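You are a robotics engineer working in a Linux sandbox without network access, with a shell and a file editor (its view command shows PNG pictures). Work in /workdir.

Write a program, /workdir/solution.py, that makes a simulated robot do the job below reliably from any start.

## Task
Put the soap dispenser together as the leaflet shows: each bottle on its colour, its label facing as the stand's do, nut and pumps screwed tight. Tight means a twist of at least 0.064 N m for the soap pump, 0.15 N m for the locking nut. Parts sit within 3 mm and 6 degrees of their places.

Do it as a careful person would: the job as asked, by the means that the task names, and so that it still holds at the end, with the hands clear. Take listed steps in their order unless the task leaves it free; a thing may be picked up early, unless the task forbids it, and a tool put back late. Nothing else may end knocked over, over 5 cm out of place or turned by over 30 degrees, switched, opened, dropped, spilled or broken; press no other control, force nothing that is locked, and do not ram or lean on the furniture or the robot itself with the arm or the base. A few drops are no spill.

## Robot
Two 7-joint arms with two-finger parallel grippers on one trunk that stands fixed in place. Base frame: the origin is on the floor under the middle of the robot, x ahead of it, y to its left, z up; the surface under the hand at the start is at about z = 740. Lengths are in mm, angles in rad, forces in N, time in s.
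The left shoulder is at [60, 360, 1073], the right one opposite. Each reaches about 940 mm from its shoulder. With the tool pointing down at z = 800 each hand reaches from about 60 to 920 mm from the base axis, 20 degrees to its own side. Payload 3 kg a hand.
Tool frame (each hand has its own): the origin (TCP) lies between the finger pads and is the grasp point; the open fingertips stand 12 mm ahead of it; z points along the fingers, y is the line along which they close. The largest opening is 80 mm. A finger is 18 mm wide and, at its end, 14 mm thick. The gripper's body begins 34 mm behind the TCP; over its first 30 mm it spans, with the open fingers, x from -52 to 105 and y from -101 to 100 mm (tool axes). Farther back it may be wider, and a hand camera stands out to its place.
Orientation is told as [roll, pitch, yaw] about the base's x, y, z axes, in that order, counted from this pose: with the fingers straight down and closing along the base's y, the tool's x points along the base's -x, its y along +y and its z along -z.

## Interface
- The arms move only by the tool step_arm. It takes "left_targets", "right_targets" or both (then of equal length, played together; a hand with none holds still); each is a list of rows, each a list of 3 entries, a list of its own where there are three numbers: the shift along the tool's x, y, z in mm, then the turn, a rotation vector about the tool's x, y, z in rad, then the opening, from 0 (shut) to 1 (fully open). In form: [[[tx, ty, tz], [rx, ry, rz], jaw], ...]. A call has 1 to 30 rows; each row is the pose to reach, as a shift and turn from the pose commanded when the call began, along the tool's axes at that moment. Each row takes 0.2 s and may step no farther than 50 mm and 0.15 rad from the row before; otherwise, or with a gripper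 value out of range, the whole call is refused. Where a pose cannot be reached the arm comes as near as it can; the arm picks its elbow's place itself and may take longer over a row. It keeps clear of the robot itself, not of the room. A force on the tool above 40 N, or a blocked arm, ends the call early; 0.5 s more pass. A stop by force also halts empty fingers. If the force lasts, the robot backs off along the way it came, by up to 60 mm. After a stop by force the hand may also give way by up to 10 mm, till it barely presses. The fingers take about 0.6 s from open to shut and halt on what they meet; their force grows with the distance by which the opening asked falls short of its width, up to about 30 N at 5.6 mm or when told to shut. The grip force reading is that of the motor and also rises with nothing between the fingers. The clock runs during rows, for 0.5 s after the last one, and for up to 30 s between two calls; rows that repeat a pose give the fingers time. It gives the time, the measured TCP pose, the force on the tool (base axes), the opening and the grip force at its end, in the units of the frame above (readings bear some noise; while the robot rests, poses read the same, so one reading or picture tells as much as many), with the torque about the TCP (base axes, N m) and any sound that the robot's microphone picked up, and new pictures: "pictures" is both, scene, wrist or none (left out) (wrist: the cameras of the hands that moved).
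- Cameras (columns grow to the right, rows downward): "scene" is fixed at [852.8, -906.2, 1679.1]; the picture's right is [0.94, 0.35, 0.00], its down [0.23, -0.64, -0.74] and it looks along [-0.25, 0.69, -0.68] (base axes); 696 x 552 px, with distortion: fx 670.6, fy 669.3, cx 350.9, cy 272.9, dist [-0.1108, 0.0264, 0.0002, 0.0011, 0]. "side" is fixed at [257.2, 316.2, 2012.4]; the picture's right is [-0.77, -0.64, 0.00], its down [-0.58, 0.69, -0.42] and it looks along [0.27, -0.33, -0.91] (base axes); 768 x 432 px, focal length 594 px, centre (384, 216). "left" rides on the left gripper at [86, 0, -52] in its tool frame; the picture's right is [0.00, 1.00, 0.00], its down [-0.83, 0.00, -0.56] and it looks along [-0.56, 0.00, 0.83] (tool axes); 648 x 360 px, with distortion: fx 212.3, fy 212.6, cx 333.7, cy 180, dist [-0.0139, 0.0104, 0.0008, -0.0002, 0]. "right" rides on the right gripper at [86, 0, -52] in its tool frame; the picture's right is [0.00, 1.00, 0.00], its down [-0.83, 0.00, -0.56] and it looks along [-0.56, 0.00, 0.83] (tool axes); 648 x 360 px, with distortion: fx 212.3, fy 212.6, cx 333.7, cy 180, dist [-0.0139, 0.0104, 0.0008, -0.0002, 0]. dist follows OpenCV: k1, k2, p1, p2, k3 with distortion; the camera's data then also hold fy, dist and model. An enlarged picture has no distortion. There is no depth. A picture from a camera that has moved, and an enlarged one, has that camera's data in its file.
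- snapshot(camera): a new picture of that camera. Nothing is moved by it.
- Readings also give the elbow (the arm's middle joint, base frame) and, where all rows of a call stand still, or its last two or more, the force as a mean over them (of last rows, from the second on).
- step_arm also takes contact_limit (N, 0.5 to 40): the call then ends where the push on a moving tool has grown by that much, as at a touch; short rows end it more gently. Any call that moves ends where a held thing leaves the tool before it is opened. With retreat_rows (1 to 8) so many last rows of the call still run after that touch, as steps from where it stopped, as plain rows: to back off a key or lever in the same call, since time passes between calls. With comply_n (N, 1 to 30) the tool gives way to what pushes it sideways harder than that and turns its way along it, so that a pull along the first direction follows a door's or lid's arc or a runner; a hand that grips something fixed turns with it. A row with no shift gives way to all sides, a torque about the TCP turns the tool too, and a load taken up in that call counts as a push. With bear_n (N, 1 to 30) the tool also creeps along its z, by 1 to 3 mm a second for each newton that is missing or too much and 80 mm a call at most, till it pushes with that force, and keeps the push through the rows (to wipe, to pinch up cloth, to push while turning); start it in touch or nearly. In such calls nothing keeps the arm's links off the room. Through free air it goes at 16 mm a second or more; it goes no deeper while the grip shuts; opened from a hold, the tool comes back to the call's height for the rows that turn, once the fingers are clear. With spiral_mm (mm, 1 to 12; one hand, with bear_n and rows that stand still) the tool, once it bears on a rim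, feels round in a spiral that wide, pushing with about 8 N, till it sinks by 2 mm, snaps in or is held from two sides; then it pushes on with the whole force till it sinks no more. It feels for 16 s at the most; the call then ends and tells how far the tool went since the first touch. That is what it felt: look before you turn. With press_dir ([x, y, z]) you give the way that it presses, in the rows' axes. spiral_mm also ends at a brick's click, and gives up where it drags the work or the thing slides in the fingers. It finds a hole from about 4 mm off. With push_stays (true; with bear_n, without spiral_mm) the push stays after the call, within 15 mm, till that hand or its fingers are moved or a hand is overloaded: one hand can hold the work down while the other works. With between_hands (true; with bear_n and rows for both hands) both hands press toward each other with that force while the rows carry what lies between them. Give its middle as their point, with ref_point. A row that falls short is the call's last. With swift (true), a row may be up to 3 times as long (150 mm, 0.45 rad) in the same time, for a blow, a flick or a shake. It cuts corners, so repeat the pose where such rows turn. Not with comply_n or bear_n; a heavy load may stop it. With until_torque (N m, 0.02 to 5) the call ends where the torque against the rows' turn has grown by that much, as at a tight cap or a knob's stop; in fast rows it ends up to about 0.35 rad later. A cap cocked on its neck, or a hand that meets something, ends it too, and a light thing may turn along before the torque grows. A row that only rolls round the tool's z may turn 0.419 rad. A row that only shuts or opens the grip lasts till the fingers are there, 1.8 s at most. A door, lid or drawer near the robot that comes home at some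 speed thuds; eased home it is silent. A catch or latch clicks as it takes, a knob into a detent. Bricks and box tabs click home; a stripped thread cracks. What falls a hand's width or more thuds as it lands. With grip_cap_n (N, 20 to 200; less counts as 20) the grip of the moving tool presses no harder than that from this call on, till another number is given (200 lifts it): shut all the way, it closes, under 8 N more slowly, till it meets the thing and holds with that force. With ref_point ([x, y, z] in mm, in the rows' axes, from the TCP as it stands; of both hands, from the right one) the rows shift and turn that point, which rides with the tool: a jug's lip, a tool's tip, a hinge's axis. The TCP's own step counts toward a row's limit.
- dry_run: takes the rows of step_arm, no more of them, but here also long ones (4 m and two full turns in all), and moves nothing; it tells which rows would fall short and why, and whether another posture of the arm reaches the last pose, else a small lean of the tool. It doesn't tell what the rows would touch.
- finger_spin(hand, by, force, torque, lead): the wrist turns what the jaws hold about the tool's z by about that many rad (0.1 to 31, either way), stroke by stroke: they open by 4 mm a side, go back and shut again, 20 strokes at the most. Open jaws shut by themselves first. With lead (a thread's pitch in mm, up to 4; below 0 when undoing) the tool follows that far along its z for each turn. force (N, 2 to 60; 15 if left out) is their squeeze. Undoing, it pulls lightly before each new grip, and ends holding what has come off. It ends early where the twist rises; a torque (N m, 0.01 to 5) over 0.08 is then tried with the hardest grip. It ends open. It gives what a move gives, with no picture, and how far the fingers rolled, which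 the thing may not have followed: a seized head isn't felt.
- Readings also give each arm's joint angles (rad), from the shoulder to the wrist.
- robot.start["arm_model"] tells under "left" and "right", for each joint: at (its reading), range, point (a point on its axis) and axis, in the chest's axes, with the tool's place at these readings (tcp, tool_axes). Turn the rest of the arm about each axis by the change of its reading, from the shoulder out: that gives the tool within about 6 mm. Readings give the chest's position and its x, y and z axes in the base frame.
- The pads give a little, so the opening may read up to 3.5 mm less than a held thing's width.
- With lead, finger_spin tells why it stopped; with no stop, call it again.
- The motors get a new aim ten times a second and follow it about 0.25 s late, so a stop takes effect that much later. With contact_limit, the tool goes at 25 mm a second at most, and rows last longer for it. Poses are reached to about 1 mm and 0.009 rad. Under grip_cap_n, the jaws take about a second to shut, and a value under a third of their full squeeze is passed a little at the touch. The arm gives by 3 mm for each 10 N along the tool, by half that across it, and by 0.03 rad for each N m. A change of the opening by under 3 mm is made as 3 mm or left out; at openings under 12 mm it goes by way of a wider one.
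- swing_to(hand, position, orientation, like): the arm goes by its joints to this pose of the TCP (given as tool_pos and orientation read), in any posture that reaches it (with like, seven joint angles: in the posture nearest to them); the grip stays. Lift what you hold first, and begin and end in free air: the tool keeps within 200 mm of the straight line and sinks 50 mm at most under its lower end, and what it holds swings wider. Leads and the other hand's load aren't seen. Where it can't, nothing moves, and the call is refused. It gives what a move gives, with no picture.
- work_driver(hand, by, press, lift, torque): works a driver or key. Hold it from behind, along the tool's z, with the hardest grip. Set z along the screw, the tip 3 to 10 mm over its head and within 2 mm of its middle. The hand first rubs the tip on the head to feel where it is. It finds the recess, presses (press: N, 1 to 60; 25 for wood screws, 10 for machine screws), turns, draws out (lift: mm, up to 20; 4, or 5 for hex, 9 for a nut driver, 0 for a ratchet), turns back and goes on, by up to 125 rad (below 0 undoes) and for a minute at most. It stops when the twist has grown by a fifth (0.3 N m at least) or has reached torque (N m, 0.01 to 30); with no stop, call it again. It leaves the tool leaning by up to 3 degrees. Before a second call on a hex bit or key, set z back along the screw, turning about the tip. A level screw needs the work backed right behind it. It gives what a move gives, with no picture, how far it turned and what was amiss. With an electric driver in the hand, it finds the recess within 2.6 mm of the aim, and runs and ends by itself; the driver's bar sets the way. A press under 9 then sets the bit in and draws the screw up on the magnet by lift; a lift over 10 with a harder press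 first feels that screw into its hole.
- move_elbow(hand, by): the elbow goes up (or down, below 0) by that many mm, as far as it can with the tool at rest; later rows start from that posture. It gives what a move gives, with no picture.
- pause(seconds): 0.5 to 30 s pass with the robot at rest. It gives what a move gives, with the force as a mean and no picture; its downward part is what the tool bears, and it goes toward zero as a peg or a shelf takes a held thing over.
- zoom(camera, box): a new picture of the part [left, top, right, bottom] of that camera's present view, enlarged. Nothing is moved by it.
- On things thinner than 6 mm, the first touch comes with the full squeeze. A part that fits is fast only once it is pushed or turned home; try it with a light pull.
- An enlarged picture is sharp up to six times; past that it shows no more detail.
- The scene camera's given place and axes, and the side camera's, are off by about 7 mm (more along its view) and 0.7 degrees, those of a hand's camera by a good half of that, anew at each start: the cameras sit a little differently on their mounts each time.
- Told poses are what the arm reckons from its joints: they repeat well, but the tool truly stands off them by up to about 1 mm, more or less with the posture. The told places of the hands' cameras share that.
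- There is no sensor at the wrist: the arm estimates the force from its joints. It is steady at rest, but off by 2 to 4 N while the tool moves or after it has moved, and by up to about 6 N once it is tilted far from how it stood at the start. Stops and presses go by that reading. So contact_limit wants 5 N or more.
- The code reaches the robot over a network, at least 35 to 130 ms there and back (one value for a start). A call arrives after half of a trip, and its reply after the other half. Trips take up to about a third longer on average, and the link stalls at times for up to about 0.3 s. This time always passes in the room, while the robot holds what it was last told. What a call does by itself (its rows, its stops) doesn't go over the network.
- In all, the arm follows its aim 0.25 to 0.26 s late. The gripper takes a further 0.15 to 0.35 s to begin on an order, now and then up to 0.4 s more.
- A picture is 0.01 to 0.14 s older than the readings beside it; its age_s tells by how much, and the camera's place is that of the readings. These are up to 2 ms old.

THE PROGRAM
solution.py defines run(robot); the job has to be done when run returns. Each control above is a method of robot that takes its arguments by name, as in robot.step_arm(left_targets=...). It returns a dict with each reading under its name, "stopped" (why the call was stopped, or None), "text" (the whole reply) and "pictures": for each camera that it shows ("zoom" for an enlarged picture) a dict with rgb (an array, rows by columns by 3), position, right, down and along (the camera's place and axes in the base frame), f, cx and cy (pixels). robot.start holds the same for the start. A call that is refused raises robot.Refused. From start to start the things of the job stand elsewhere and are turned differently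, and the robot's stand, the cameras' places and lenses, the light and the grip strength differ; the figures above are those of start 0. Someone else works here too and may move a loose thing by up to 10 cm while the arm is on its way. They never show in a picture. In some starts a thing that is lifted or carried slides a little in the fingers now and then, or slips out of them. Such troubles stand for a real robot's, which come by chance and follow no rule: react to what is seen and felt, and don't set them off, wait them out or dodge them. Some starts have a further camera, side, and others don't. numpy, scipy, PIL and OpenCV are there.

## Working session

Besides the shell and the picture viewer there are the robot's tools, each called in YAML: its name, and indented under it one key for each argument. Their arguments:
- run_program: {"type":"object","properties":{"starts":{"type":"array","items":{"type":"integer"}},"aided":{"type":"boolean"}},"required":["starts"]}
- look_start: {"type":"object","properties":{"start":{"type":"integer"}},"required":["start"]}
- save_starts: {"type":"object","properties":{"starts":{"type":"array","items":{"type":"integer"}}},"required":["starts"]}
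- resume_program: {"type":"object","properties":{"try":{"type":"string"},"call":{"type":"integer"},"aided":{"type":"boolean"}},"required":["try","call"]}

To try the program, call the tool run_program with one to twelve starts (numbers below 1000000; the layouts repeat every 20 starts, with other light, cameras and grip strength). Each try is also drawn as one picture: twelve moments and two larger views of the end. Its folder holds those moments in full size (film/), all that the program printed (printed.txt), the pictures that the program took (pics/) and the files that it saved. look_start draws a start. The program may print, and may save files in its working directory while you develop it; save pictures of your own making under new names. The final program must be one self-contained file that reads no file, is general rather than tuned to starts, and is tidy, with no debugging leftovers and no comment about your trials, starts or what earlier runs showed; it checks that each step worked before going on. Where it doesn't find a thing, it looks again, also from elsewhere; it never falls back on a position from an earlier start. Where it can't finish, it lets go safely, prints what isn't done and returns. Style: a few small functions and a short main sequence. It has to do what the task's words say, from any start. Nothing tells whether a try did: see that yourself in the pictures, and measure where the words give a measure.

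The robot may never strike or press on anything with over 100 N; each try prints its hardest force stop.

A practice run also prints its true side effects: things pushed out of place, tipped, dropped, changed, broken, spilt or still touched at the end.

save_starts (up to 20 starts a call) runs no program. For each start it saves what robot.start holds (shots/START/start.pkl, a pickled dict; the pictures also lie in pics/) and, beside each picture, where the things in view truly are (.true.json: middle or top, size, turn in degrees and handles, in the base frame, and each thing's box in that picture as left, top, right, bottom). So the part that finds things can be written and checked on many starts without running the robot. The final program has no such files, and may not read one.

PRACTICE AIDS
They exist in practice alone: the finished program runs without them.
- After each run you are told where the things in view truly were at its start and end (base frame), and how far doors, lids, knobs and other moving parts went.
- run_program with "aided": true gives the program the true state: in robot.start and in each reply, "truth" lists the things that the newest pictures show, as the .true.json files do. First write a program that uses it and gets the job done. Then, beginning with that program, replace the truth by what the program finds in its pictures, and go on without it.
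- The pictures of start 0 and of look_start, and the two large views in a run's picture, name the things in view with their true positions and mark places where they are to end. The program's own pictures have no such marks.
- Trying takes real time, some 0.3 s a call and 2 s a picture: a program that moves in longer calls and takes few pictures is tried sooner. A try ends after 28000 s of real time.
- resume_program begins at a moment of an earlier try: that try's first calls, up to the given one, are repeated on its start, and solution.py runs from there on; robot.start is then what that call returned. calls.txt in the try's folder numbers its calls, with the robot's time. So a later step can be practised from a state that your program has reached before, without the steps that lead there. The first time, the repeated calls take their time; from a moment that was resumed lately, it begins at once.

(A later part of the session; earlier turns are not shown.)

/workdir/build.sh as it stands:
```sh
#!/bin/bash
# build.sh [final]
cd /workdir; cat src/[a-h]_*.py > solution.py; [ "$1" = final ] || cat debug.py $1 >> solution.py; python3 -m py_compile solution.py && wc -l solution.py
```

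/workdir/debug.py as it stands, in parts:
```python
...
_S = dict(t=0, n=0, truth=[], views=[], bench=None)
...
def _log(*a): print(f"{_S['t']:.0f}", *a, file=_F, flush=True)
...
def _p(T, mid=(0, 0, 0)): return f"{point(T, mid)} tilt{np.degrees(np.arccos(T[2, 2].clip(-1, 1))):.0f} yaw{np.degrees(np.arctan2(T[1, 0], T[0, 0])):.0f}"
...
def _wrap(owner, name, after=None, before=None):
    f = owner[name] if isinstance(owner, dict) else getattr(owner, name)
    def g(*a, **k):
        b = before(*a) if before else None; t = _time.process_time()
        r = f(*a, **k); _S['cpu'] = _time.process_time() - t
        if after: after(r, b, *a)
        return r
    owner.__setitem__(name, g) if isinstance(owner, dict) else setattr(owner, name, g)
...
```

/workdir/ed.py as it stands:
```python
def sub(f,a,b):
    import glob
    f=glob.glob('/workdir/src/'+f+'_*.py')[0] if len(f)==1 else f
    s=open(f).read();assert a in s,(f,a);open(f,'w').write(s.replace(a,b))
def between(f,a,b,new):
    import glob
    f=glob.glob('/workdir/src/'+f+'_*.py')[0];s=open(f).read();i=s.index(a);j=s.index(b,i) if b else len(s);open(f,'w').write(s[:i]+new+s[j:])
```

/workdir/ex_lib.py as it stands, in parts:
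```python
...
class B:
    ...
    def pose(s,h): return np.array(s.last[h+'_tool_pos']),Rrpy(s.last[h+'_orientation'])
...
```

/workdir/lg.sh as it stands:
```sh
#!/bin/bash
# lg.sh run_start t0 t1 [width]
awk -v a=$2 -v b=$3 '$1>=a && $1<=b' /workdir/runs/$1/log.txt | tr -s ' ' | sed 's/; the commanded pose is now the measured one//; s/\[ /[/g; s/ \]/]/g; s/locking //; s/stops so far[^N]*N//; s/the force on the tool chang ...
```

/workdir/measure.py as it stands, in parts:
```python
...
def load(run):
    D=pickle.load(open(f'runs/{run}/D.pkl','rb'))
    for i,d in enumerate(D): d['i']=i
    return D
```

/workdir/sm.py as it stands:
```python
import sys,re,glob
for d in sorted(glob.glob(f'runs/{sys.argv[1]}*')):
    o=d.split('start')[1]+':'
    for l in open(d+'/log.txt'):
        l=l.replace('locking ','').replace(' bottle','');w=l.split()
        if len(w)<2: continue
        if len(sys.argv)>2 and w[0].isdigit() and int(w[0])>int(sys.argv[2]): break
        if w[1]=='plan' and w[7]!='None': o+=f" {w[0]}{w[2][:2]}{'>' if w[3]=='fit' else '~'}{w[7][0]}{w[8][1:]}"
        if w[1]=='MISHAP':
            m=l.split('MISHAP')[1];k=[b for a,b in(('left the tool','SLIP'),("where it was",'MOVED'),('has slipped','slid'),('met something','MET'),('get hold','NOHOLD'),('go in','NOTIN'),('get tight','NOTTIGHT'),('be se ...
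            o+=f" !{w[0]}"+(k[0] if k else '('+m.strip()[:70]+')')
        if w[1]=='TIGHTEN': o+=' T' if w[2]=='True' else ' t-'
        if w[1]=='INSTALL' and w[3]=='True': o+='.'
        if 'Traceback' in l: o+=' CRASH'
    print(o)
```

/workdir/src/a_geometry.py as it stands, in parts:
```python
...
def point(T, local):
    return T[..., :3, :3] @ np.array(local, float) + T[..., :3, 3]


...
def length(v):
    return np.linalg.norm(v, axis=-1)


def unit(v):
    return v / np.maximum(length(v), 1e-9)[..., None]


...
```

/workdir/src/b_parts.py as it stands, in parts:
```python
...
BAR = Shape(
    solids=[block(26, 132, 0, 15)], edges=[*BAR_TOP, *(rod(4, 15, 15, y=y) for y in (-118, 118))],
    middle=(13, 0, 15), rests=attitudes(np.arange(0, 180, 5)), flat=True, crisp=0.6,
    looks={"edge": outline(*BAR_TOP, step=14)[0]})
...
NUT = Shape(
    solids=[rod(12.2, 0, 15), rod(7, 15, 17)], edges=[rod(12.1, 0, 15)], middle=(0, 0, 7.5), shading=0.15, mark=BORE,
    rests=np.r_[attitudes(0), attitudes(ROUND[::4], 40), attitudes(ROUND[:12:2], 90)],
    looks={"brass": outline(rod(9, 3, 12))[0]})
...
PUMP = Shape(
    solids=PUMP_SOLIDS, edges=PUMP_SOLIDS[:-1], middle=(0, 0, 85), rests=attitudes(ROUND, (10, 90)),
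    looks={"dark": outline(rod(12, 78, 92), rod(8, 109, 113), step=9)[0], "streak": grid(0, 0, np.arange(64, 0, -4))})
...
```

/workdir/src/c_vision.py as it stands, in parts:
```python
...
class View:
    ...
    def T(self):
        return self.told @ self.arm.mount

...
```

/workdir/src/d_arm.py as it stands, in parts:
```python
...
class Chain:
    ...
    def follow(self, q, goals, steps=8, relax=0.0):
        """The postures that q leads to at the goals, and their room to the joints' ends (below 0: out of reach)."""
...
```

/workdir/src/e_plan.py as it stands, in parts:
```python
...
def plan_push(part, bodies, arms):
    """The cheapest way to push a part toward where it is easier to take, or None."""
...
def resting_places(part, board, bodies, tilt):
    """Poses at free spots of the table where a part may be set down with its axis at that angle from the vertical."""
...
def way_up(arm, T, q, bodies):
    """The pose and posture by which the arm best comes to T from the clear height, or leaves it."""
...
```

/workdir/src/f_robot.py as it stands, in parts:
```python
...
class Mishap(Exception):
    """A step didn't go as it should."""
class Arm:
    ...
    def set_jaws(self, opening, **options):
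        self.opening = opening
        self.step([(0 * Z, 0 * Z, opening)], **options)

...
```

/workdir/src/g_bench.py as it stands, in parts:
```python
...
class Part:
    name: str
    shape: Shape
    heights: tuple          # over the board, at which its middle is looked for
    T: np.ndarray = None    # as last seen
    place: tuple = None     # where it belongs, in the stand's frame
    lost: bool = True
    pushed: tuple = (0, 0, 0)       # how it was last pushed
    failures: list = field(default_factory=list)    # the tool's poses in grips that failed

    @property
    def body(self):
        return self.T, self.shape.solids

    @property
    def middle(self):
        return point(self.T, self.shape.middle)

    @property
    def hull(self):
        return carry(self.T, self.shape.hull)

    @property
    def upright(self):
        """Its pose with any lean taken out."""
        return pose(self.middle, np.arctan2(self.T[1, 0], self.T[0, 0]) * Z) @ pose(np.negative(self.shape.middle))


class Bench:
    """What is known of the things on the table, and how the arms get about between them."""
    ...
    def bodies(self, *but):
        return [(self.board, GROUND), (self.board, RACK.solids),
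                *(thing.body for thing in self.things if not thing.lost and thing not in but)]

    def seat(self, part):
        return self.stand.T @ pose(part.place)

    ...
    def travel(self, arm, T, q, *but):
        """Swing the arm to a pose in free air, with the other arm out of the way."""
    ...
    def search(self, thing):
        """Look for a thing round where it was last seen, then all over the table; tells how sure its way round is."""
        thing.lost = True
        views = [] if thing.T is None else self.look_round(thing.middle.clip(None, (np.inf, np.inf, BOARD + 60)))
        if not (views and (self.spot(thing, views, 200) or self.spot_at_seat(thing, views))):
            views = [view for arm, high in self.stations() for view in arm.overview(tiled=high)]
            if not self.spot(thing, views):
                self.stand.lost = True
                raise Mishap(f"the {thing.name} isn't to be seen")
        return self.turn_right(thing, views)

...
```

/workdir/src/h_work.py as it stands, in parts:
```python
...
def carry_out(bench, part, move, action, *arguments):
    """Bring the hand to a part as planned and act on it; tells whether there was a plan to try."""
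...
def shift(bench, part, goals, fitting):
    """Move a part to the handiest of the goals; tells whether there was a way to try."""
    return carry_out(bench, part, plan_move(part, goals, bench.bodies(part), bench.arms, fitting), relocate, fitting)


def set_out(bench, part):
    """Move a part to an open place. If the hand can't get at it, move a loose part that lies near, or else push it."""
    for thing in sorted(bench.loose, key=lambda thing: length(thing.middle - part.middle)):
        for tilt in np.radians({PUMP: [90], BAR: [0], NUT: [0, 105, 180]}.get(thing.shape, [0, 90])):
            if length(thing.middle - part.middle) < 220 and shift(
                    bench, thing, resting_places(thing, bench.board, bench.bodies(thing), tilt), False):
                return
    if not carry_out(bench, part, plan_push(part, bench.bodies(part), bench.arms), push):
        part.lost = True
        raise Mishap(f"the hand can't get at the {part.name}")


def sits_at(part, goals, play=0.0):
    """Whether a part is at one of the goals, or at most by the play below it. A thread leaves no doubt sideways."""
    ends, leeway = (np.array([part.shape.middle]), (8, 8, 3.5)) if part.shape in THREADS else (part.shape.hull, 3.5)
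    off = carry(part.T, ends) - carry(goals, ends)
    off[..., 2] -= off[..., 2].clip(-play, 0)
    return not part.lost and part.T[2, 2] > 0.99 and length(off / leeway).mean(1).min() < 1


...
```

```bash
cd /workdir && python3 - <<'E'
from ed import *
between('h','def set_out(','def sits_at','''def set_out(bench, part):
    """Move a part to an open place. If the hand can't get at it, move a loose part that lies near, or else push it."""
    near = [thing for thing in bench.loose if thing is part or length(thing.middle - part.middle) < 220 and not thing.aside]
    for thing in sorted(near, key=lambda thing: length(thing.middle - part.middle)):
        for tilt in np.radians({PUMP: [90], BAR: [0], NUT: [0, 105, 180]}.get(thing.shape, [0, 90])):
            if shift(bench, thing, resting_places(thing, bench.board, bench.bodies(thing), tilt), False):
                thing.aside = True
                return
    if not carry_out(bench, part, plan_push(part, bench.bodies(part), bench.arms), push):
        part.lost = True
        raise Mishap(f"the hand can't get at the {part.name}")


''')
sub('g','''    pushed: tuple''','''    aside: bool = False     # whether it has been set out in the open
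    pushed: tuple''')
sub('g','''        thing.lost = True
        views = []''','''        thing.lost, thing.aside = True, False
        views = []''')
E
cat >> debug.py <<'E'
_wrap(_G, 'plan_push', lambda m, b, p, *a: _log('plan', p.name, 'push', 0, 'cpu %.1f' % _S['cpu'], m and f"{m.arm.name} wP way{(m.goal - p.T)[:2, 3]} open{m.grip.opening:.0f} cost {m.cost:.1f} from {_p(p.T, p.shape.middle)}"))
E
cat > drop2.py <<'E'

# ---- dev: let parts go once each, near their seats
_hover = Bench.hover
def hover(s, arm, T, q, *but):
    p = but and but[0]
    if p and arm.load and s.loose[0] is p and p is not s.bar and p is not s.bottles[0] and p is not s.bottles[1] and not getattr(p, 'dropped', 0) \
            and length((point(T @ arm.load[0], p.shape.middle) - s.seat(p)[:3, 3])[:2]) < 10:
        p.dropped = True
        rg = np.random.default_rng(int(s.arms[0].lens['rgb'].sum()) + len(s.loose))
        T2, q2 = way_up(arm, T, q, s.bodies(*but))
        way = (arm.T - T2)[:3, 3] * (1, 1, 0)
        T2 = pose(unit(way) * rg.uniform(8, 75)) @ T2
        s.travel(arm, T2, arm.chain.follow(q2[None], T2[None])[0][0], *but)
        at = point(arm.T @ arm.load[0], p.shape.middle) - s.stand.T[:3, 3]
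        arm.set_jaws(arm.width + 20); arm.set_jaws(0)
        _log('DROP', p.name, at)
        raise Mishap('the held thing left the tool')
    return _hover(s, arm, T, q, *but)
Bench.hover = hover
_persist = persist
def persist(name, tries, *a): return _persist(name, min(tries, 11), *a)
E
timeout 200 python3 stress.py r 0 3 16; timeout 400 python3 mock.py 0 2 12 19 | cut -c1-300; ./build.sh drop2.py
```

```text
3 t0 [-71, -49, 15] x656 pu:l41/15 PUSHl8[-15, 26]c25 pu:l30/15 PUSHl12[-15, 26]c15 ba:l52/0
16 t0 [-83, -25, 15] x755 pu:l30/1 nu:r24/8* PUSHl7[-15, 26]c16 ba:l52/0
0 ye:l42/0 bl:l42/35 bl:l42/0 gr:l42/0 ba:r52/0 nu:r24/3| pu:r30/0| pu:r41/30 pu:r30/45| pu:r41/30 pu:r30/45|  sim651 pics109 cpu11
2 nu:l24/20 pu:r45/1 ye:l42/0 bl:l42/25 bl:l42/0 gr:l42/0 ba:l52/0 nu:r24/0| pu:l30/45| pu:r13/0 pu:r30/45| pu:r30/45|  sim755 pics115 cpu12
12 pu:r45/15 ye:l42/0 bl:r42/20 bl:r42/0 gr:l42/0 ba:r52/0 nu:r24/20| pu:r5/0 pu:r30/45| pu:r41/30 pu:r30/45| pu:r30/35|  sim710 pics115 cpu12
19 pu:l41/15 ye:r42/35 bl:l42/0 gr:l42/0 ba:l52/0 nu:l24/45| pu:l5/0 pu:r30/45| pu:l30/45| pu:r41/30 pu:r30/45|  sim710 pics109 cpu12
1722 solution.py
```

run_program:
  starts: [0,3,4,5,6,9,10,13,16,17,18,22]
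  aided: true

```text
start 0: the program ran to its end; ended at 1595 s after 1143 calls; force stops 0; side effects: none; picture: runs/034_start0/film.png
truly, at the start (base frame, mm): yellow dispenser bottle middle [670.0, 245.0, 811.0], turned 125.0 degrees; blue dispenser bottle middle [376.0, -123.0, 761.0], turned 19.0 degrees; green dispenser bottle middle [746.0, 110.0, 811.0], turned -130.0 degrees; locking bar middle [535.0, -40.0, 758.0], turned -90.0 degrees; soap pump middle [769.0, -301.0, 754.0], turned 60.0 degrees; soap pump middle [662.0, -229.0, 812.0], turned -143.0 degrees; soap pump middle [604.0, -302.0, 764.0], turned 58.0 degrees; locking nut middle [461.0, -271.0, 748.0], turned 126.0 degrees; dispenser stand middle [655.0, -40.0, 813.0], turned -90.0 degrees; dispenser work board middle [625.0, -40.0, 784.0], turned -90.0 degrees; soap dispenser leaflet middle [891.0, -16.0, 873.0], turned -91.0 degrees
truly, at the end (base frame, mm): yellow dispenser bottle middle [655.0, 22.0, 821.0], turned -92.0 degrees; blue dispenser bottle middle [655.0, -40.0, 821.0], turned -92.0 degrees; green dispenser bottle middle [655.0, -102.0, 821.0], turned -92.0 degrees; locking bar middle [654.0, -40.0, 857.0], turned -90.0 degrees; soap pump middle [651.0, -102.0, 850.0], turned -91.0 degrees; soap pump middle [651.0, 22.0, 850.0], turned -95.0 degrees; soap pump middle [651.0, -40.0, 850.0], turned -87.0 degrees; locking nut middle [655.0, -158.0, 873.0], turned 124.0 degrees
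truly, parts that move: iron heat dial turns from 0 (shut) to 270 (open) degrees: 0 at the start, 0 to 0 on the way, 0 at the end
The dispenser is assembled.
t 1594.7 calls 1143 mishaps 12

start 3: the program ran to its end; ended at 1118 s after 798 calls; force stops 0; side effects: none; picture: runs/034_start3/film.png
truly, at the start (base frame, mm): yellow dispenser bottle middle [588.0, 155.0, 811.0], turned -14.0 degrees; blue dispenser bottle middle [479.0, 165.0, 811.0], turned 177.0 degrees; green dispenser bottle middle [754.0, 146.0, 811.0], turned -66.0 degrees; locking bar middle [535.0, -90.0, 758.0], turned -90.0 degrees; soap pump middle [463.0, -233.0, 755.0], turned -179.0 degrees; soap pump middle [571.0, -381.0, 755.0], turned -9.0 degrees; soap pump middle [723.0, -1.0, 764.0], turned 132.0 degrees; locking nut middle [490.0, -338.0, 759.0], turned -5.0 degrees; dispenser work board middle [625.0, -90.0, 784.0], turned -90.0 degrees; dispenser stand middle [655.0, -90.0, 813.0], turned -90.0 degrees
truly, at the end (base frame, mm): yellow dispenser bottle middle [655.0, -29.0, 821.0], turned -92.0 degrees; blue dispenser bottle middle [655.0, -91.0, 821.0], turned -92.0 degrees; green dispenser bottle middle [654.0, -153.0, 821.0], turned -93.0 degrees; locking bar middle [655.0, -90.0, 857.0], turned -91.0 degrees; soap pump middle [651.0, -152.0, 850.0], turned -92.0 degrees; soap pump middle [651.0, -29.0, 850.0], turned -86.0 degrees; soap pump middle [651.0, -90.0, 850.0], turned -93.0 degrees; locking nut middle [654.0, -209.0, 873.0], turned 21.0 degrees
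truly, parts that move: iron heat dial turns from 0 (shut) to 270 (open) degrees: 0 at the start, 0 to 0 on the way, 0 at the end
The dispenser is assembled.
t 1117.8 calls 798 mishaps 7

start 4: the program ran to its end; ended at 917 s after 676 calls; force stops 0; side effects: none; picture: runs/034_start4/film.png
truly, at the start (base frame, mm): yellow dispenser bottle middle [659.0, 220.0, 811.0], turned 171.0 degrees; blue dispenser bottle middle [657.0, 152.0, 811.0], turned -110.0 degrees; green dispenser bottle middle [748.0, 226.0, 811.0], turned -83.0 degrees; locking bar middle [535.0, -40.0, 758.0], turned -90.0 degrees; soap pump middle [482.0, -263.0, 764.0], turned 99.0 degrees; soap pump middle [696.0, -211.0, 764.0], turned 89.0 degrees; soap pump middle [725.0, -323.0, 754.0], turned 39.0 degrees; locking nut middle [642.0, -323.0, 759.0], turned -112.0 degrees; dispenser work board middle [625.0, -40.0, 784.0], turned -90.0 degrees; dispenser stand middle [655.0, -40.0, 813.0], turned -90.0 degrees
truly, at the end (base frame, mm): yellow dispenser bottle middle [656.0, 22.0, 821.0], turned -90.0 degrees; blue dispenser bottle middle [655.0, -40.0, 821.0], turned -90.0 degrees; green dispenser bottle middle [655.0, -102.0, 821.0], turned -90.0 degrees; locking bar middle [655.0, -39.0, 857.0], turned -90.0 degrees; soap pump middle [388.0, -160.0, 753.0], turned 99.0 degrees; soap pump middle [352.0, 156.0, 753.0], turned 51.0 degrees; soap pump middle [610.0, -428.0, 754.0], turned 69.0 degrees; locking nut middle [630.0, -217.0, 759.0], turned -72.0 degrees
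Stopped at the locking nut: stopped (right hand): the held thing left the tool; the commanded pose is now the measured one. Not fitted: locking nut, pump, pump, pump.
t 916.9 calls 676 mishaps 10

start 5: the program ran to its end; ended at 981 s after 684 calls; force stops 0; side effects: none; picture: runs/034_start5/film.png
truly, at the start (base frame, mm): yellow dispenser bottle middle [670.0, 379.0, 761.0], turned 103.0 degrees; blue dispenser bottle middle [521.0, 288.0, 811.0], turned 83.0 degrees; green dispenser bottle middle [651.0, 294.0, 811.0], turned -17.0 degrees; locking bar middle [513.0, -20.0, 758.0], turned -70.0 degrees; soap pump middle [617.0, -266.0, 764.0], turned -112.0 degrees; soap pump middle [493.0, -247.0, 764.0], turned 157.0 degrees; soap pump middle [787.0, -284.0, 753.0], turned -47.0 degrees; locking nut middle [460.0, -187.0, 748.0], turned -168.0 degrees; dispenser work board middle [625.0, 10.0, 784.0], turned -90.0 degrees; dispenser stand middle [655.0, 10.0, 813.0], turned -90.0 degrees; soap dispenser leaflet middle [903.0, -13.0, 873.0], turned -90.0 degrees
truly, at the end (base frame, mm): yellow dispenser bottle middle [655.0, 72.0, 821.0], turned -92.0 degrees; blue dispenser bottle middle [655.0, 10.0, 821.0], turned -92.0 degrees; green dispenser bottle middle [655.0, -52.0, 821.0], turned -92.0 degrees; locking bar middle [655.0, 11.0, 857.0], turned -90.0 degrees; soap pump middle [651.0, -52.0, 850.0], turned -96.0 degrees; soap pump middle [651.0, 72.0, 850.0], turned -94.0 degrees; soap pump middle [652.0, 9.0, 850.0], turned -82.0 degrees; locking nut middle [655.0, -108.0, 873.0], turned 137.0 degrees
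truly, parts that move: iron heat dial turns from 0 (shut) to 270 (open) degrees: 0 at the start, 0 to 0 on the way, 0 at the end
The dispenser is assembled.
t 981.0 calls 684 mishaps 5

start 6: the program ran to its end; ended at 1487 s after 1063 calls; force stops 0; side effects: none; picture: runs/034_start6/film.png
truly, at the start (base frame, mm): yellow dispenser bottle middle [486.0, 229.0, 811.0], turned -170.0 degrees; blue dispenser bottle middle [382.0, 57.0, 761.0], turned 66.0 degrees; green dispenser bottle middle [753.0, 211.0, 811.0], turned -145.0 degrees; locking bar middle [535.0, 10.0, 758.0], turned -90.0 degrees; soap pump middle [724.0, -148.0, 764.0], turned 108.0 degrees; soap pump middle [575.0, -227.0, 812.0], turned -157.0 degrees; soap pump middle [464.0, -258.0, 764.0], turned 127.0 degrees; locking nut middle [464.0, -96.0, 754.0], turned -171.0 degrees; dispenser work board middle [625.0, 10.0, 784.0], turned -90.0 degrees; dispenser stand middle [655.0, 10.0, 813.0], turned -90.0 degrees; soap dispenser leaflet middle [895.0, 10.0, 873.0], turned -90.0 degrees
truly, at the end (base frame, mm): yellow dispenser bottle middle [655.0, 72.0, 821.0], turned -92.0 degrees; blue dispenser bottle middle [655.0, 10.0, 821.0], turned -92.0 degrees; green dispenser bottle middle [655.0, -52.0, 821.0], turned -92.0 degrees; locking bar middle [656.0, 10.0, 857.0], turned -90.0 degrees; soap pump middle [652.0, -52.0, 850.0], turned -91.0 degrees; soap pump middle [652.0, 10.0, 850.0], turned -93.0 degrees; soap pump middle [652.0, 72.0, 850.0], turned -94.0 degrees; locking nut middle [655.0, -108.0, 873.0], turned 25.0 degrees
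truly, parts that move: iron heat dial turns from 0 (shut) to 270 (open) degrees: 0 at the start, 0 to 0 on the way, 0 at the end
The dispenser is assembled.
t 1486.7 calls 1062 mishaps 12

start 9: the program ran to its end; ended at 1870 s after 1516 calls; force stops 0; side effects: none; picture: runs/034_start9/film.png
truly, at the start (base frame, mm): yellow dispenser bottle middle [388.0, 152.0, 761.0], turned 104.0 degrees; blue dispenser bottle middle [670.0, 309.0, 811.0], turned 50.0 degrees; green dispenser bottle middle [697.0, 239.0, 811.0], turned -30.0 degrees; locking bar middle [535.0, 60.0, 758.0], turned -90.0 degrees; soap pump middle [657.0, -334.0, 753.0], turned -105.0 degrees; soap pump middle [569.0, -330.0, 753.0], turned -112.0 degrees; soap pump middle [780.0, 121.0, 756.0], turned 7.0 degrees; locking nut middle [464.0, -166.0, 752.0], turned -84.0 degrees; dispenser work board middle [625.0, 60.0, 784.0], turned -90.0 degrees; dispenser stand middle [655.0, 60.0, 813.0], turned -90.0 degrees
truly, at the end (base frame, mm): yellow dispenser bottle middle [655.0, 122.0, 821.0], turned -92.0 degrees; blue dispenser bottle middle [655.0, 60.0, 821.0], turned -90.0 degrees; green dispenser bottle middle [655.0, -2.0, 821.0], turned -90.0 degrees; locking bar middle [654.0, 59.0, 857.0], turned -90.0 degrees; soap pump middle [657.0, 2.0, 856.0], turned 157.0 degrees; soap pump middle [651.0, 122.0, 850.0], turned -87.0 degrees; soap pump middle [611.0, 509.0, 754.0], turned 73.0 degrees; locking nut middle [655.0, -58.0, 873.0], turned -46.0 degrees
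truly, parts that move: iron heat dial turns from 0 (shut) to 270 (open) degrees: 0 at the start, 0 to 0 on the way, 0 at the end
Stopped at the pump: the pump isn't to be seen. Not fitted: pump, pump.
t 1870.0 calls 1515 mishaps 18

start 10: the program ran to its end; ended at 1420 s after 920 calls; force stops 0; side effects: none; picture: runs/034_start10/film.png
truly, at the start (base frame, mm): yellow dispenser bottle middle [506.0, 333.0, 811.0], turned -121.0 degrees; blue dispenser bottle middle [661.0, 337.0, 811.0], turned -161.0 degrees; green dispenser bottle middle [737.0, 321.0, 811.0], turned -154.0 degrees; locking bar middle [513.0, 106.0, 758.0], turned 75.0 degrees; soap pump middle [764.0, -231.0, 756.0], turned 94.0 degrees; soap pump middle [612.0, -215.0, 764.0], turned -110.0 degrees; soap pump middle [695.0, -197.0, 764.0], turned 77.0 degrees; locking nut middle [464.0, -140.0, 754.0], turned 136.0 degrees; dispenser work board middle [625.0, 60.0, 784.0], turned -90.0 degrees; dispenser stand middle [655.0, 60.0, 813.0], turned -90.0 degrees; soap dispenser leaflet middle [895.0, 60.0, 873.0], turned -90.0 degrees
truly, at the end (base frame, mm): yellow dispenser bottle middle [655.0, 122.0, 821.0], turned -92.0 degrees; blue dispenser bottle middle [654.0, 59.0, 821.0], turned -90.0 degrees; green dispenser bottle middle [654.0, -2.0, 821.0], turned -93.0 degrees; locking bar middle [654.0, 61.0, 857.0], turned 90.0 degrees; soap pump middle [651.0, -2.0, 850.0], turned -93.0 degrees; soap pump middle [651.0, 122.0, 850.0], turned -91.0 degrees; soap pump middle [650.0, 59.0, 850.0], turned -90.0 degrees; locking nut middle [654.0, -58.0, 873.0], turned 144.0 degrees
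truly, parts that move: iron heat dial turns from 0 (shut) to 270 (open) degrees: 0 at the start, 0 to 0 on the way, 0 at the end
The dispenser is assembled.
t 1420.2 calls 920 mishaps 9

start 13: the program ran to its end; ended at 1307 s after 841 calls; force stops 0; side effects: none; picture: runs/034_start13/film.png
truly, at the start (base frame, mm): yellow dispenser bottle middle [555.0, 425.0, 761.0], turned 65.0 degrees; blue dispenser bottle middle [521.0, 274.0, 811.0], turned 163.0 degrees; green dispenser bottle middle [753.0, 300.0, 811.0], turned 16.0 degrees; locking bar middle [535.0, 60.0, 758.0], turned -90.0 degrees; soap pump middle [874.0, -282.0, 753.0], turned -60.0 degrees; soap pump middle [459.0, 56.0, 752.0], turned -168.0 degrees; soap pump middle [515.0, -271.0, 753.0], turned 68.0 degrees; locking nut middle [459.0, -54.0, 748.0], turned -95.0 degrees; dispenser stand middle [655.0, 60.0, 813.0], turned -90.0 degrees; dispenser work board middle [625.0, 60.0, 784.0], turned -90.0 degrees; soap dispenser leaflet middle [895.0, 60.0, 873.0], turned -90.0 degrees
truly, at the end (base frame, mm): yellow dispenser bottle middle [655.0, 122.0, 821.0], turned -92.0 degrees; blue dispenser bottle middle [655.0, 60.0, 821.0], turned -92.0 degrees; green dispenser bottle middle [655.0, -2.0, 821.0], turned -92.0 degrees; locking bar middle [655.0, 60.0, 857.0], turned -91.0 degrees; soap pump middle [651.0, 60.0, 850.0], turned -95.0 degrees; soap pump middle [651.0, -3.0, 850.0], turned -85.0 degrees; soap pump middle [651.0, 122.0, 850.0], turned -90.0 degrees; locking nut middle [654.0, -58.0, 873.0], turned -155.0 degrees
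truly, parts that move: iron heat dial turns from 0 (shut) to 270 (open) degrees: 0 at the start, 0 to 0 on the way, 0 at the end
The dispenser is assembled.
t 1306.9 calls 841 mishaps 9

start 16: the program ran to its end; ended at 1372 s after 886 calls; force stops 0; side effects: none; picture: runs/034_start16/film.png
truly, at the start (base frame, mm): yellow dispenser bottle middle [488.0, 239.0, 761.0], turned -117.0 degrees; blue dispenser bottle middle [723.0, 257.0, 811.0], turned 68.0 degrees; green dispenser bottle middle [839.0, 282.0, 811.0], turned -171.0 degrees; locking bar middle [635.0, 10.0, 758.0], turned -90.0 degrees; soap pump middle [627.0, -268.0, 754.0], turned 13.0 degrees; soap pump middle [563.0, -127.0, 754.0], turned -103.0 degrees; soap pump middle [700.0, -323.0, 753.0], turned -115.0 degrees; locking nut middle [831.0, -110.0, 759.0], turned 17.0 degrees; dispenser stand middle [755.0, 10.0, 813.0], turned -90.0 degrees; dispenser work board middle [725.0, 10.0, 784.0], turned -90.0 degrees
truly, at the end (base frame, mm): yellow dispenser bottle middle [755.0, 72.0, 821.0], turned -92.0 degrees; blue dispenser bottle middle [755.0, 10.0, 821.0], turned -92.0 degrees; green dispenser bottle middle [755.0, -52.0, 821.0], turned -92.0 degrees; locking bar middle [755.0, 10.0, 857.0], turned -90.0 degrees; soap pump middle [751.0, -52.0, 850.0], turned -91.0 degrees; soap pump middle [751.0, 72.0, 850.0], turned -94.0 degrees; soap pump middle [751.0, 9.0, 850.0], turned -79.0 degrees; locking nut middle [755.0, -108.0, 873.0], turned 4.0 degrees
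The dispenser is assembled.
t 1372.2 calls 886 mishaps 8

start 17: the program ran to its end; ended at 1220 s after 848 calls; force stops 0; side effects: none; picture: runs/034_start17/film.png
truly, at the start (base frame, mm): yellow dispenser bottle middle [600.0, 237.0, 811.0], turned -75.0 degrees; blue dispenser bottle middle [514.0, 257.0, 811.0], turned -105.0 degrees; green dispenser bottle middle [732.0, -32.0, 811.0], turned 80.0 degrees; locking bar middle [566.0, 17.0, 758.0], turned 92.0 degrees; soap pump middle [524.0, -187.0, 762.0], turned -86.0 degrees; soap pump middle [748.0, -128.0, 767.0], turned 67.0 degrees; soap pump middle [692.0, -270.0, 764.0], turned -105.0 degrees; locking nut middle [479.0, -34.0, 759.0], turned -62.0 degrees; dispenser stand middle [655.0, 10.0, 813.0], turned -90.0 degrees; dispenser work board middle [625.0, 10.0, 784.0], turned -90.0 degrees; soap dispenser leaflet middle [901.0, 0.0, 873.0], turned -91.0 degrees
truly, at the end (base frame, mm): yellow dispenser bottle middle [655.0, 72.0, 821.0], turned -92.0 degrees; blue dispenser bottle middle [655.0, 10.0, 821.0], turned -92.0 degrees; green dispenser bottle middle [654.0, -52.0, 821.0], turned -92.0 degrees; locking bar middle [655.0, 11.0, 857.0], turned 90.0 degrees; soap pump middle [651.0, 72.0, 850.0], turned -92.0 degrees; soap pump middle [651.0, -52.0, 850.0], turned -90.0 degrees; soap pump middle [651.0, 10.0, 850.0], turned -90.0 degrees; locking nut middle [654.0, -108.0, 873.0], turned -87.0 degrees
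The dispenser is assembled.
t 1220.0 calls 848 mishaps 7

start 18: the program ran to its end; ended at 1352 s after 871 calls; force stops 0; side effects: none; picture: runs/034_start18/film.png
truly, at the start (base frame, mm): yellow dispenser bottle middle [609.0, 262.0, 811.0], turned 70.0 degrees; blue dispenser bottle middle [485.0, 235.0, 811.0], turned -143.0 degrees; green dispenser bottle middle [745.0, 201.0, 811.0], turned -121.0 degrees; locking bar middle [535.0, 60.0, 758.0], turned -90.0 degrees; soap pump middle [714.0, -190.0, 764.0], turned 73.0 degrees; soap pump middle [657.0, -183.0, 811.0], turned 38.0 degrees; soap pump middle [749.0, -140.0, 764.0], turned -137.0 degrees; locking nut middle [456.0, -48.0, 748.0], turned -109.0 degrees; dispenser stand middle [655.0, 60.0, 813.0], turned -90.0 degrees; dispenser work board middle [625.0, 60.0, 784.0], turned -90.0 degrees; soap dispenser leaflet middle [901.0, 74.0, 873.0], turned -90.0 degrees
truly, at the end (base frame, mm): yellow dispenser bottle middle [654.0, 121.0, 821.0], turned -92.0 degrees; blue dispenser bottle middle [654.0, 59.0, 821.0], turned -92.0 degrees; green dispenser bottle middle [655.0, -3.0, 821.0], turned -92.0 degrees; locking bar middle [655.0, 59.0, 857.0], turned -89.0 degrees; soap pump middle [651.0, 59.0, 850.0], turned -92.0 degrees; soap pump middle [651.0, 121.0, 850.0], turned -87.0 degrees; soap pump middle [651.0, -3.0, 850.0], turned -92.0 degrees; locking nut middle [655.0, -59.0, 873.0], turned -158.0 degrees
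truly, parts that move: iron heat dial turns from 0 (shut) to 270 (open) degrees: 0 at the start, 0 to 0 on the way, 0 at the end
The dispenser is assembled.
t 1352.4 calls 869 mishaps 9

start 22: the program ran to its end; ended at 951 s after 665 calls; force stops 0; side effects: none; picture: runs/034_start22/film.png
truly, at the start (base frame, mm): yellow dispenser bottle middle [647.0, 180.0, 811.0], turned 117.0 degrees; blue dispenser bottle middle [776.0, 494.0, 761.0], turned 11.0 degrees; green dispenser bottle middle [837.0, 266.0, 811.0], turned 103.0 degrees; locking bar middle [631.0, -21.0, 758.0], turned -92.0 degrees; soap pump middle [748.0, -182.0, 753.0], turned -1.0 degrees; soap pump middle [750.0, -46.0, 764.0], turned 77.0 degrees; soap pump middle [819.0, -207.0, 753.0], turned -93.0 degrees; locking nut middle [827.0, 103.0, 759.0], turned -127.0 degrees; dispenser work board middle [725.0, 110.0, 784.0], turned -90.0 degrees; dispenser stand middle [755.0, 110.0, 813.0], turned -90.0 degrees
truly, at the end (base frame, mm): yellow dispenser bottle middle [722.0, 97.0, 820.0], turned -105.0 degrees; blue dispenser bottle middle [706.0, 38.0, 820.0], turned -105.0 degrees; green dispenser bottle middle [690.0, -22.0, 820.0], turned -105.0 degrees; locking bar middle [706.0, 39.0, 856.0], turned -105.0 degrees; soap pump middle [746.0, -197.0, 753.0], turned 2.0 degrees; soap pump middle [462.0, 143.0, 753.0], turned 178.0 degrees; soap pump middle [820.0, -203.0, 753.0], turned -78.0 degrees; locking nut middle [675.0, -76.0, 872.0], turned 90.0 degrees
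Stopped at the locking nut: stopped in row 1 (right hand): the held thing left the tool; the commanded pose is now the measured one. Not fitted: locking nut, pump, pump, pump.
t 950.6 calls 665 mishaps 14
```

```bash
cd /workdir && sed -i "s/'>' if w\[3\]=='fit' else '~'/'>' if w[3]=='fit' else '^' if w[3]=='push' else '~'/; s/('be seen','UNSEEN')/('be seen','UNSEEN'),('get at','NOWAY')/" sm.py && python3 sm.py 034
```

```text
0: 35ye>l42. 97bl~l42 !105MOVED 129bl~l42 168bl>l42 !182SLIP 203bl>l42. 243gr>l42 !262SLIP 327gr~r42 361gr~l42 !375MOVED 397gr~l42 !418SLIP 435gr~l42 475gr>l42. 526ba>r52 !546SLIP 564ba>l52 !594SLIP 618pu~r30 !636NOHOLD 656pu~r5 693ba^lP 749ba^rP 800ba~l52 846ba>l52. 874nu>r24 !898SLIP 916nu~r24 952nu>r24 T. 1085pu>r30 !1106SLIP 1128pu>l30 T. 1221pu~r41 1256pu>r30 !1280SLIP 1298pu>r30 T. 1394pu~r41 1426pu>r30 !1449SLIP 1506pu>r30 T.
10: 45ye>l42. 110bl>l42. 147gr>l42 !169SLIP 188gr~l42 225gr~l42 263gr>l42. 299ba>r52. 336nu>l24 !365SLIP 437nu>l24 T. 629pu~r41 666pu>r30 !690SLIP 716pu>r30 T. 833pu~r41 866pu>r30 !890SLIP 914pu>r30 T. 1012pu~r41 1047pu>r30 !1070SLIP 1091pu>r30 !1133NOTIN !1155MOVED 1208pu~l45 !1231SLIP 1257pu~r30 !1298MOVED 1316pu>r30 T.
13: 90ye>l42. 132bl>l42. 169gr>l42 !187SLIP 205gr~l42 !230SLIP 255gr~l42 !293MOVED 317gr>l42. 359ba>l52. 388nu>l24 !408SLIP 432nu>l24 T. 642pu>r30 !671SLIP 695pu~l5 734pu>l30 T. 828pu>r30 !855SLIP 879pu~r5 !921MOVED 943pu>r30 !958MOVED 983pu>r30 T. 1094pu~r41 1125pu>r30 !1149SLIP 1171pu~r30 1210pu>r30 T.
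16: 41nu~r24 !80MET 99nu~r24 135ye~r42 168ye>l42. 208bl>l42. 242gr~l42 272gr>l42 !291SLIP 317gr~r42 350gr>r42. 382ba>l52. 418nu>r24 !437MOVED 463nu>r24 !497SLIP 516nu~r24 !557MOVED 581nu~r24 627nu>l24 T. 782pu>l30 !812SLIP 832pu>l30 t- T. 936pu~r5 974pu>l30 !1004SLIP 1020pu~r30 1064pu>l30 T. 1172pu>r30 !1201SLIP 1220pu~l5 1264pu>r30 t- T.
17: 37ba~r52 92pu~r13 124ye>l42. 159bl>r42 !180SLIP 204bl~r42 !229SLIP 254bl~r42 299bl>r42. 333gr>r22 !353SLIP 373gr>r42. 409ba>r52. 440nu>r24 !460SLIP 477nu>l24 T. 626pu>l30 !648SLIP 667pu~r41 712pu>r30 T. 811pu~r41 842pu>r30 !867SLIP 886pu>l30 T. 995pu>r30 !1026SLIP 1089pu~r5 1124pu>r30 T.
18: 41ye>l42. 109bl>r42. 148gr>l42 !173SLIP 192gr~l42 228gr~r42 268gr>r42. 303ba>l52. 338nu>r24 !364SLIP 385nu~r24 424nu>r24 T. 568pu>r30 !572MOVED 592pu>r30 !622SLIP 648pu~r5 !690MOVED 716pu>r30 T. 828pu~r41 861pu>r30 !884SLIP 907pu~r41 954pu>r30 T. 1045pu~r13 !1079MOVED 1101pu>l30 !1130(the left arm refused: it found no way there; nothing moved) 1173pu>l30 !1202(the left arm refused: it found no way there; nothing moved) 1245pu>l30 T.
22: 41nu~l24 105pu~r45 !126NOHOLD 143pu~r41 !182MOVED 206ye>l42. 243bl~l42 275bl>l42. 308gr>l42 !329SLIP 347gr>l42. 381ba>l52. 409nu>r24 !436SLIP 454nu>l24 T !625MOVED 648nu>r24 !666SLIP 686nu>l24 703nu~l24 !709MOVED 733nu~l24 !751SLIP 766nu>r24 !791SLIP 807nu>r24 !822SLIP 842nu>r24 !861SLIP 879nu>l24 !902SLIP 921nu>r24 !943SLIP !946SLIP
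3: 39ye>r42. 97bl>r42. 131gr>l42 !154SLIP 176gr~l42 217gr>r42. 258ba>r52. 286nu>r24 !307SLIP 325nu>r24 T. 463pu>r30 !478SLIP 503pu>r30 !529SLIP 593pu>r30 t- T. 690pu~l30 729pu>l30 !750SLIP 774pu>l30 T. 876pu~l41 !906MOVED 929pu>r30 !960SLIP 978pu~l41 1021pu>r30 T.
4: 86ye>l42. 122bl>l42. 154gr>l42 !172SLIP 196gr~r42 230gr~r42 !236MOVED 260gr~r42 303gr>r42 !321SLIP 344gr~l42 !366SLIP 388gr~l42 428gr>l42. 460ba>r52. 493nu>r24 !512SLIP !574UNSEEN 623pu~r41 !635MOVED 658pu~r45 !683NOHOLD 705pu~r41 !736SLIP 753pu~l30 800pu~r41 840nu^rP 881nu~r24 896nu~r24 905nu~r24 !914SLIP
5: 37ye>l42. 100bl>l42. 132gr>l42 !150SLIP. 181ba>l52. 212nu>l24 !232SLIP 255nu~r24 270nu~r24 300nu>r24 T. 436pu~r30 467pu>r30 !489SLIP 514pu>r30 T. 602pu~r41 634pu>r30 !657SLIP 679pu>l30 T. 770pu~r41 806pu>r30 !830SLIP 847pu~r41 864pu~r41 895pu>r30 T.
6: 39ye>r42. 100bl~r42 131bl>r42. 185gr>l42 !209SLIP 268gr~r42 282gr~r42 !296SLIP 366gr~l42 410gr~r42 !436SLIP 457gr~r42 !469(the right arm refused: it found no way there; nothing moved) 489gr~r42 532gr>r42. 565ba>l52 !584SLIP 603ba>r52 !624MOVED 650ba>r52. 689nu>l24 !713SLIP 736nu~l24 !781MOVED 799nu>r24 T. 952pu>r30 !976SLIP 1001pu>l30 T. 1086pu>r30 !1095MOVED 1114pu>r30 !1145SLIP 1164pu~r41 1198pu>r30 T. 1287pu~r30 1319pu>r30 !1340SLIP 1359pu~r41 1395pu>r30 t- T.
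9: 79pu~l41 122ye>r42. 183bl>l42. 221gr>l42 !239SLIP 256gr~r42 299gr~r42 !315(the right arm refused: it found no way there; nothing moved) 352gr>r42. 401ba>l52 !422SLIP 441ba>r52. 480nu>l24 !508SLIP 531nu~r24 !544MOVED 569nu>r24 T. 714pu>l30 !742SLIP 762pu~l5 775pu~l5 806pu>r30 T. 897pu>r30 !920SLIP !980UNSEEN !1081UNSEEN !1178UNSEEN !1275UNSEEN !1373UNSEEN !1472UNSEEN !1564UNSEEN !1660UNSEEN !1763UNSEEN !1860UNSEEN !1860UNSEEN
```

```bash
cd /workdir && mkdir -p bak/src_034 && cp src/*.py bak/src_034/; ./lg.sh 034_start22 454 712 200 | grep -v "step_ 1 \|step_ 14 \| swing \|step_ 12 " | cut -c1-215
```

```text
454 spot nut True 0.5 [586. -70.5 763.5] tilt87 yaw22 cpu 4.7
454 orient [586. -70.5 763.5] tilt87 yaw22 sure 0.21
454 plan nut fit 24 cpu 0.5 left w24 tilt52>35 off[0. 0. 0. 0. 0. 0.] cost 9.2 to [755. -7.1 878.1] tilt0 yaw0
470 refit close_in nut v [154] share 0.58 [585.4 -69.6 762.8] tilt90 yaw1 d[-0.5 0.9 -0.8] r[-2.5 0.1 -1.1] TRUE [586.0, -69.0, 763.0] y180 t86
474 refit close_in nut v [154, 155] share 0.52 [585.3 -69.8 764.7] tilt91 yaw-7 d[-0.1 -0.3 1.9] r[-0.9 0.2 -0.] TRUE [586.0, -69.0, 763.0] y180 t86
477 . 364 l step_ 9 contact_limit [585.5 -63.3 769.1] e [-0. 0.4 0.1] F [-1.5 -0.2 0.9] Tz 0.3 w 33.3 g0 j7 0.7
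480 . 366 l step_ 4 [585. -63.1 814.1] e [-0.5 0.6 0.1] F [-1.2 -2.3 -1.6] Tz 0.15 w 23.4 g28 j7 0.8
481 . 367 l step_ 5 [585.2 -62.5 951.6] e [-0.3 1.2 -0.5] F [-2.3 -1.2 -1.5] Tz 0.11 w 23.4 g28 j7 1.1
486 inhand nut v 156 share 0.56 0.57 [1.3 -0. -0.4 0.2 3.9 -0.1] kept [755.3 -7.1 950.] tilt0 yaw0 TRUE [757.0, -7.0, 951.0] y119 t5
486 refit check_stand stand v [157] share 0.64 [754.2 110.4 761.6] tilt0 yaw0 d[-0.6 -0.4 0.] r[-0. -0. 0.3] TRUE [755.0, 110.0, 813.0] y-90 t0
488 . 372 l step_ 3 [750.7 -7.6 929.3] e [0. 0.5 -0.3] F [-2.3 -1.1 0.4] Tz 0.38 w 23.4 g28 j7 1.1
488 inhand nut v 158 share 0.56 0.56 [1.4 0.2 0. 0.1 3.7 -0.1] kept [755.1 -7.1 922.8] tilt0 yaw0 TRUE [757.0, -7.0, 923.0] y119 t5
488 refit check_stand stand v [159] share 0.65 [754.2 110.6 761.6] tilt0 yaw0 d[-0. 0.2 0.] r[-0. -0. -0.1] TRUE [755.0, 110.0, 813.0] y-90 t0
492 inhand nut v 160 share 0.61 0.62 [-0.1 0.3 0.2 0.1 2.6 -0.1] kept [755.1 -8.3 883.3] tilt0 yaw0 TRUE [756.0, -8.0, 884.0] y119 t1
492 refit check_stand stand v [161] share 0.68 [753.2 110.5 761.6] tilt0 yaw0 d[-1. -0.1 -0.] r[0. 0. 0.1] TRUE [755.0, 110.0, 813.0] y-90 t0
501 . 379 l step_ 3 spiral_mm [749. -8.6 884.2] e [-1.7 0.2 -5.6] F [-4.2 -0.5 0.6] Tz 0.17 w 23.4 g28 j7 1.1 the left tool went since the first touch: [-0.4, -0.1, -0.1] stopped in row 3 (left hand):
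504 . 381 l step_ 3 [733.5 -10.6 908.2] e [1.7 -0.1 -0.5] F [-1.3 -0.7 -0.4] Tz -0.02 w 32.4 g0 j7 1.1
506 refit withdraw nut v [162, 163] share 0.62 [753.8 -7.9 878.] tilt0 yaw1 d[0.4 0.2 0.3] r[0.2 0.1 0.5] TRUE [754.0, -8.0, 879.0] y118 t0
506 orient [753.8 -7.9 878.] tilt0 yaw1 sure 0.71
506 refit check_stand stand v [164] share 0.66 [753.6 110.3 761.6] tilt0 yaw-0 d[0.5 -0.2 0.] r[-0. -0. -0.5] TRUE [755.0, 110.0, 813.0] y-90 t0
510 refit close_in nut v [165] share 0.64 [753.8 -8. 878.] tilt0 yaw1 d[-0.1 -0.1 -0.] r[-0. 0. -0.1] TRUE [754.0, -8.0, 879.0] y118 t0
511 . 390 l step_ 2 [753.6 -8.1 927.9] e [-0.2 -0.1 -0.9] F [-1.1 -0.9 2.6] Tz 0.1 w 38.4 g0 j7 1.5
511 refit close_in nut v [165, 166] share 0.66 [753.8 -8. 878.] tilt0 yaw0 d[0. 0. 0.] r[-0. 0. -0.2] TRUE [754.0, -8.0, 879.0] y118 t0
514 . 393 l step_ 9 contact_limit [754.3 -8.2 883.4] e [0.5 -0.2 -0.4] F [-0.7 -1.7 1.] Tz 0.13 w 38.4 g0 j7 1.5
574 . 409 l step_ 11 until_torque [754.1 -8.2 877.9] e [0.3 -0.2 -0.] F [-1.4 -2. 1.7] Tz -0.01 w 23.4 g28 j7 -2.8
577 . 411 l step_ 6 [753.8 -7.4 878.] e [0. 0.6 0.1] F [-0.7 -1.3 0.9] Tz 0.06 w 34.5 g0 j7 -0.9
591 . 413 l finge 0 [751.8 -6.9 877.5] e [0. 0. 0.] F [-2.5 -0.5 0.7] Tz -0.06 w 37.8 g0 j7 -1.3 fingers rolled: 0.367 strokes: 2 stopped: the twist at the wrist rose to the torque asked for
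620 . 415 l finge 0 [746.5 -12.9 878.8] e [0. 0. 0.] F [-1.5 -1.8 -0.1] Tz 0.13 w 38.1 g0 j7 -0.6 fingers rolled: 2.147 strokes: 4 stopped: the twist at the wrist rose to the torque asked for
620 TIGHTEN True
621 . 416 l step_ 4 [746.6 -12.7 878.9] e [0.1 0.2 0.1] F [-2. -0.5 0.5] Tz -0.19 w 38.1 g0 j7 -1.8
624 . 418 l step_ 4 [746.3 -13.1 909.2] e [-0.2 -0.3 0.4] F [-1.9 0. 0.7] Tz 0.03 w 38.1 g0 j7 -1.8
625 MISHAP the nut isn't where it was
625 refit withdraw nut v [167, 168] share 0.38 [753.6 -7.7 872.1] tilt0 yaw-0 d[0. 0. 0.] r[-0. 0. 0.] TRUE [746.0, -11.0, 873.0] y103 t0
625 SEARCH nut
648 spot nut True 0.42 [745.9 -10.7 871.6] tilt3 yaw-18 cpu 5.6
648 orient [745.9 -10.7 871.6] tilt3 yaw-18 sure 0.95
648 plan nut fit 24 cpu 0.7 right w24 tilt5>8 off[0. 0. 0. 0. 0. 0.] cost 7.8 to [753.6 -7.7 878.1] tilt0 yaw-15
658 refit close_in nut v [179] share 0.57 [746.1 -10.8 871.7] tilt0 yaw-18 d[0.1 -0.2 0.1] r[0.9 -2.4 0.7] TRUE [746.0, -11.0, 873.0] y103 t0
659 . 444 r step_ 2 [744.8 -11.5 928.8] e [-0.3 -0.3 0.1] F [-1.2 0.8 1.6] Tz 0.17 w 33.0 g0 j7 -3.0
659 refit close_in nut v [179, 180] share 0.58 [746.1 -11. 871.9] tilt0 yaw-16 d[0. -0.1 0.2] r[-0. -0. 1.4] TRUE [746.0, -11.0, 873.0] y103 t0
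662 . 447 r step_ 9 contact_limit [745.2 -11.3 883.8] e [0.1 0.1 -0.] F [-0.9 -1.9 0.] Tz 0.07 w 33.0 g0 j7 -3.0
665 . 449 r step_ 4 [743.8 -10.8 925.] e [-1.3 0.6 -3.8] F [-2.4 3.6 -13.3] Tz 0.03 w 24.0 g28 j7 -3.0
666 MISHAP stopped in row 1 (right hand): the held thing left the tool
669 . 453 r step_ 3 [676. -57.2 955.6] e [0.4 -0.5 -0.2] F [-1.6 -1.8 1.4] Tz -0.05 w 9.9 g0 j7 -3.0
669 SEARCH nut
686 spot nut True 0.41 [752.7 143.6 871.9] tilt4 yaw-21 cpu 4.0
686 orient [752.7 143.6 871.9] tilt4 yaw-21 sure 0.27
686 plan nut fit 24 cpu 0.9 left w24 tilt6>8 off[0. 0. 0. 0. 0. 0.] cost 8.8 to [753.6 -7.7 878.1] tilt0 yaw-75
700 refit close_in nut v [191] share 0.46 [751.1 140.5 870.2] tilt8 yaw-19 d[-1.7 -3.1 -1.7] r[8.8 -2.1 1.7] TRUE [744.0, -37.0, 873.0] y102 t0
702 . 474 l step_ 3 [751.1 137.3 926.7] e [0.1 -0.7 -0.2] F [-1.4 -0.4 1.7] Tz 0.0 w 33.0 g0 j7 -1.5
702 refit close_in nut v [191, 192] share 0.62 [748.8 136.5 863.8] tilt3 yaw-19 d[-2.3 -4. -6.3] r[-4.5 -2.2 -0.4] TRUE [744.0, -37.0, 873.0] y102 t0
703 INSTALL nut False
703 plan nut fit 24 cpu 0.5 None
703 plan nut stage 48 cpu 2.4 left w24 tilt6>0 off[0.3 -3.6 -1.7 -5.5 -1.1 0.4] cost 9.9 to [495.4 -90.1 747.5] tilt0 yaw-49
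708 refit close_in nut v [193] share 0.61 [753. 135.1 863.7] tilt0 yaw-19 d[4.2 -1.4 -0.2] r[-2.9 0.7 0.5] TRUE [744.0, -37.0, 873.0] y102 t0
709 . 480 l step_ 3 [749.9 135.9 922.6] e [0.5 0.6 0.2] F [-2.4 -1.4 2.5] Tz 0.08 w 45.0 g0 j7 -1.2
709 MISHAP the nut isn't where it was
709 refit close_in nut v [193, 194] share 0.4 [753. 135.1 863.7] tilt0 yaw-19 d[0. 0. 0.] r[0. 0. -0.] TRUE [744.0, -37.0, 873.0] y102 t0
```

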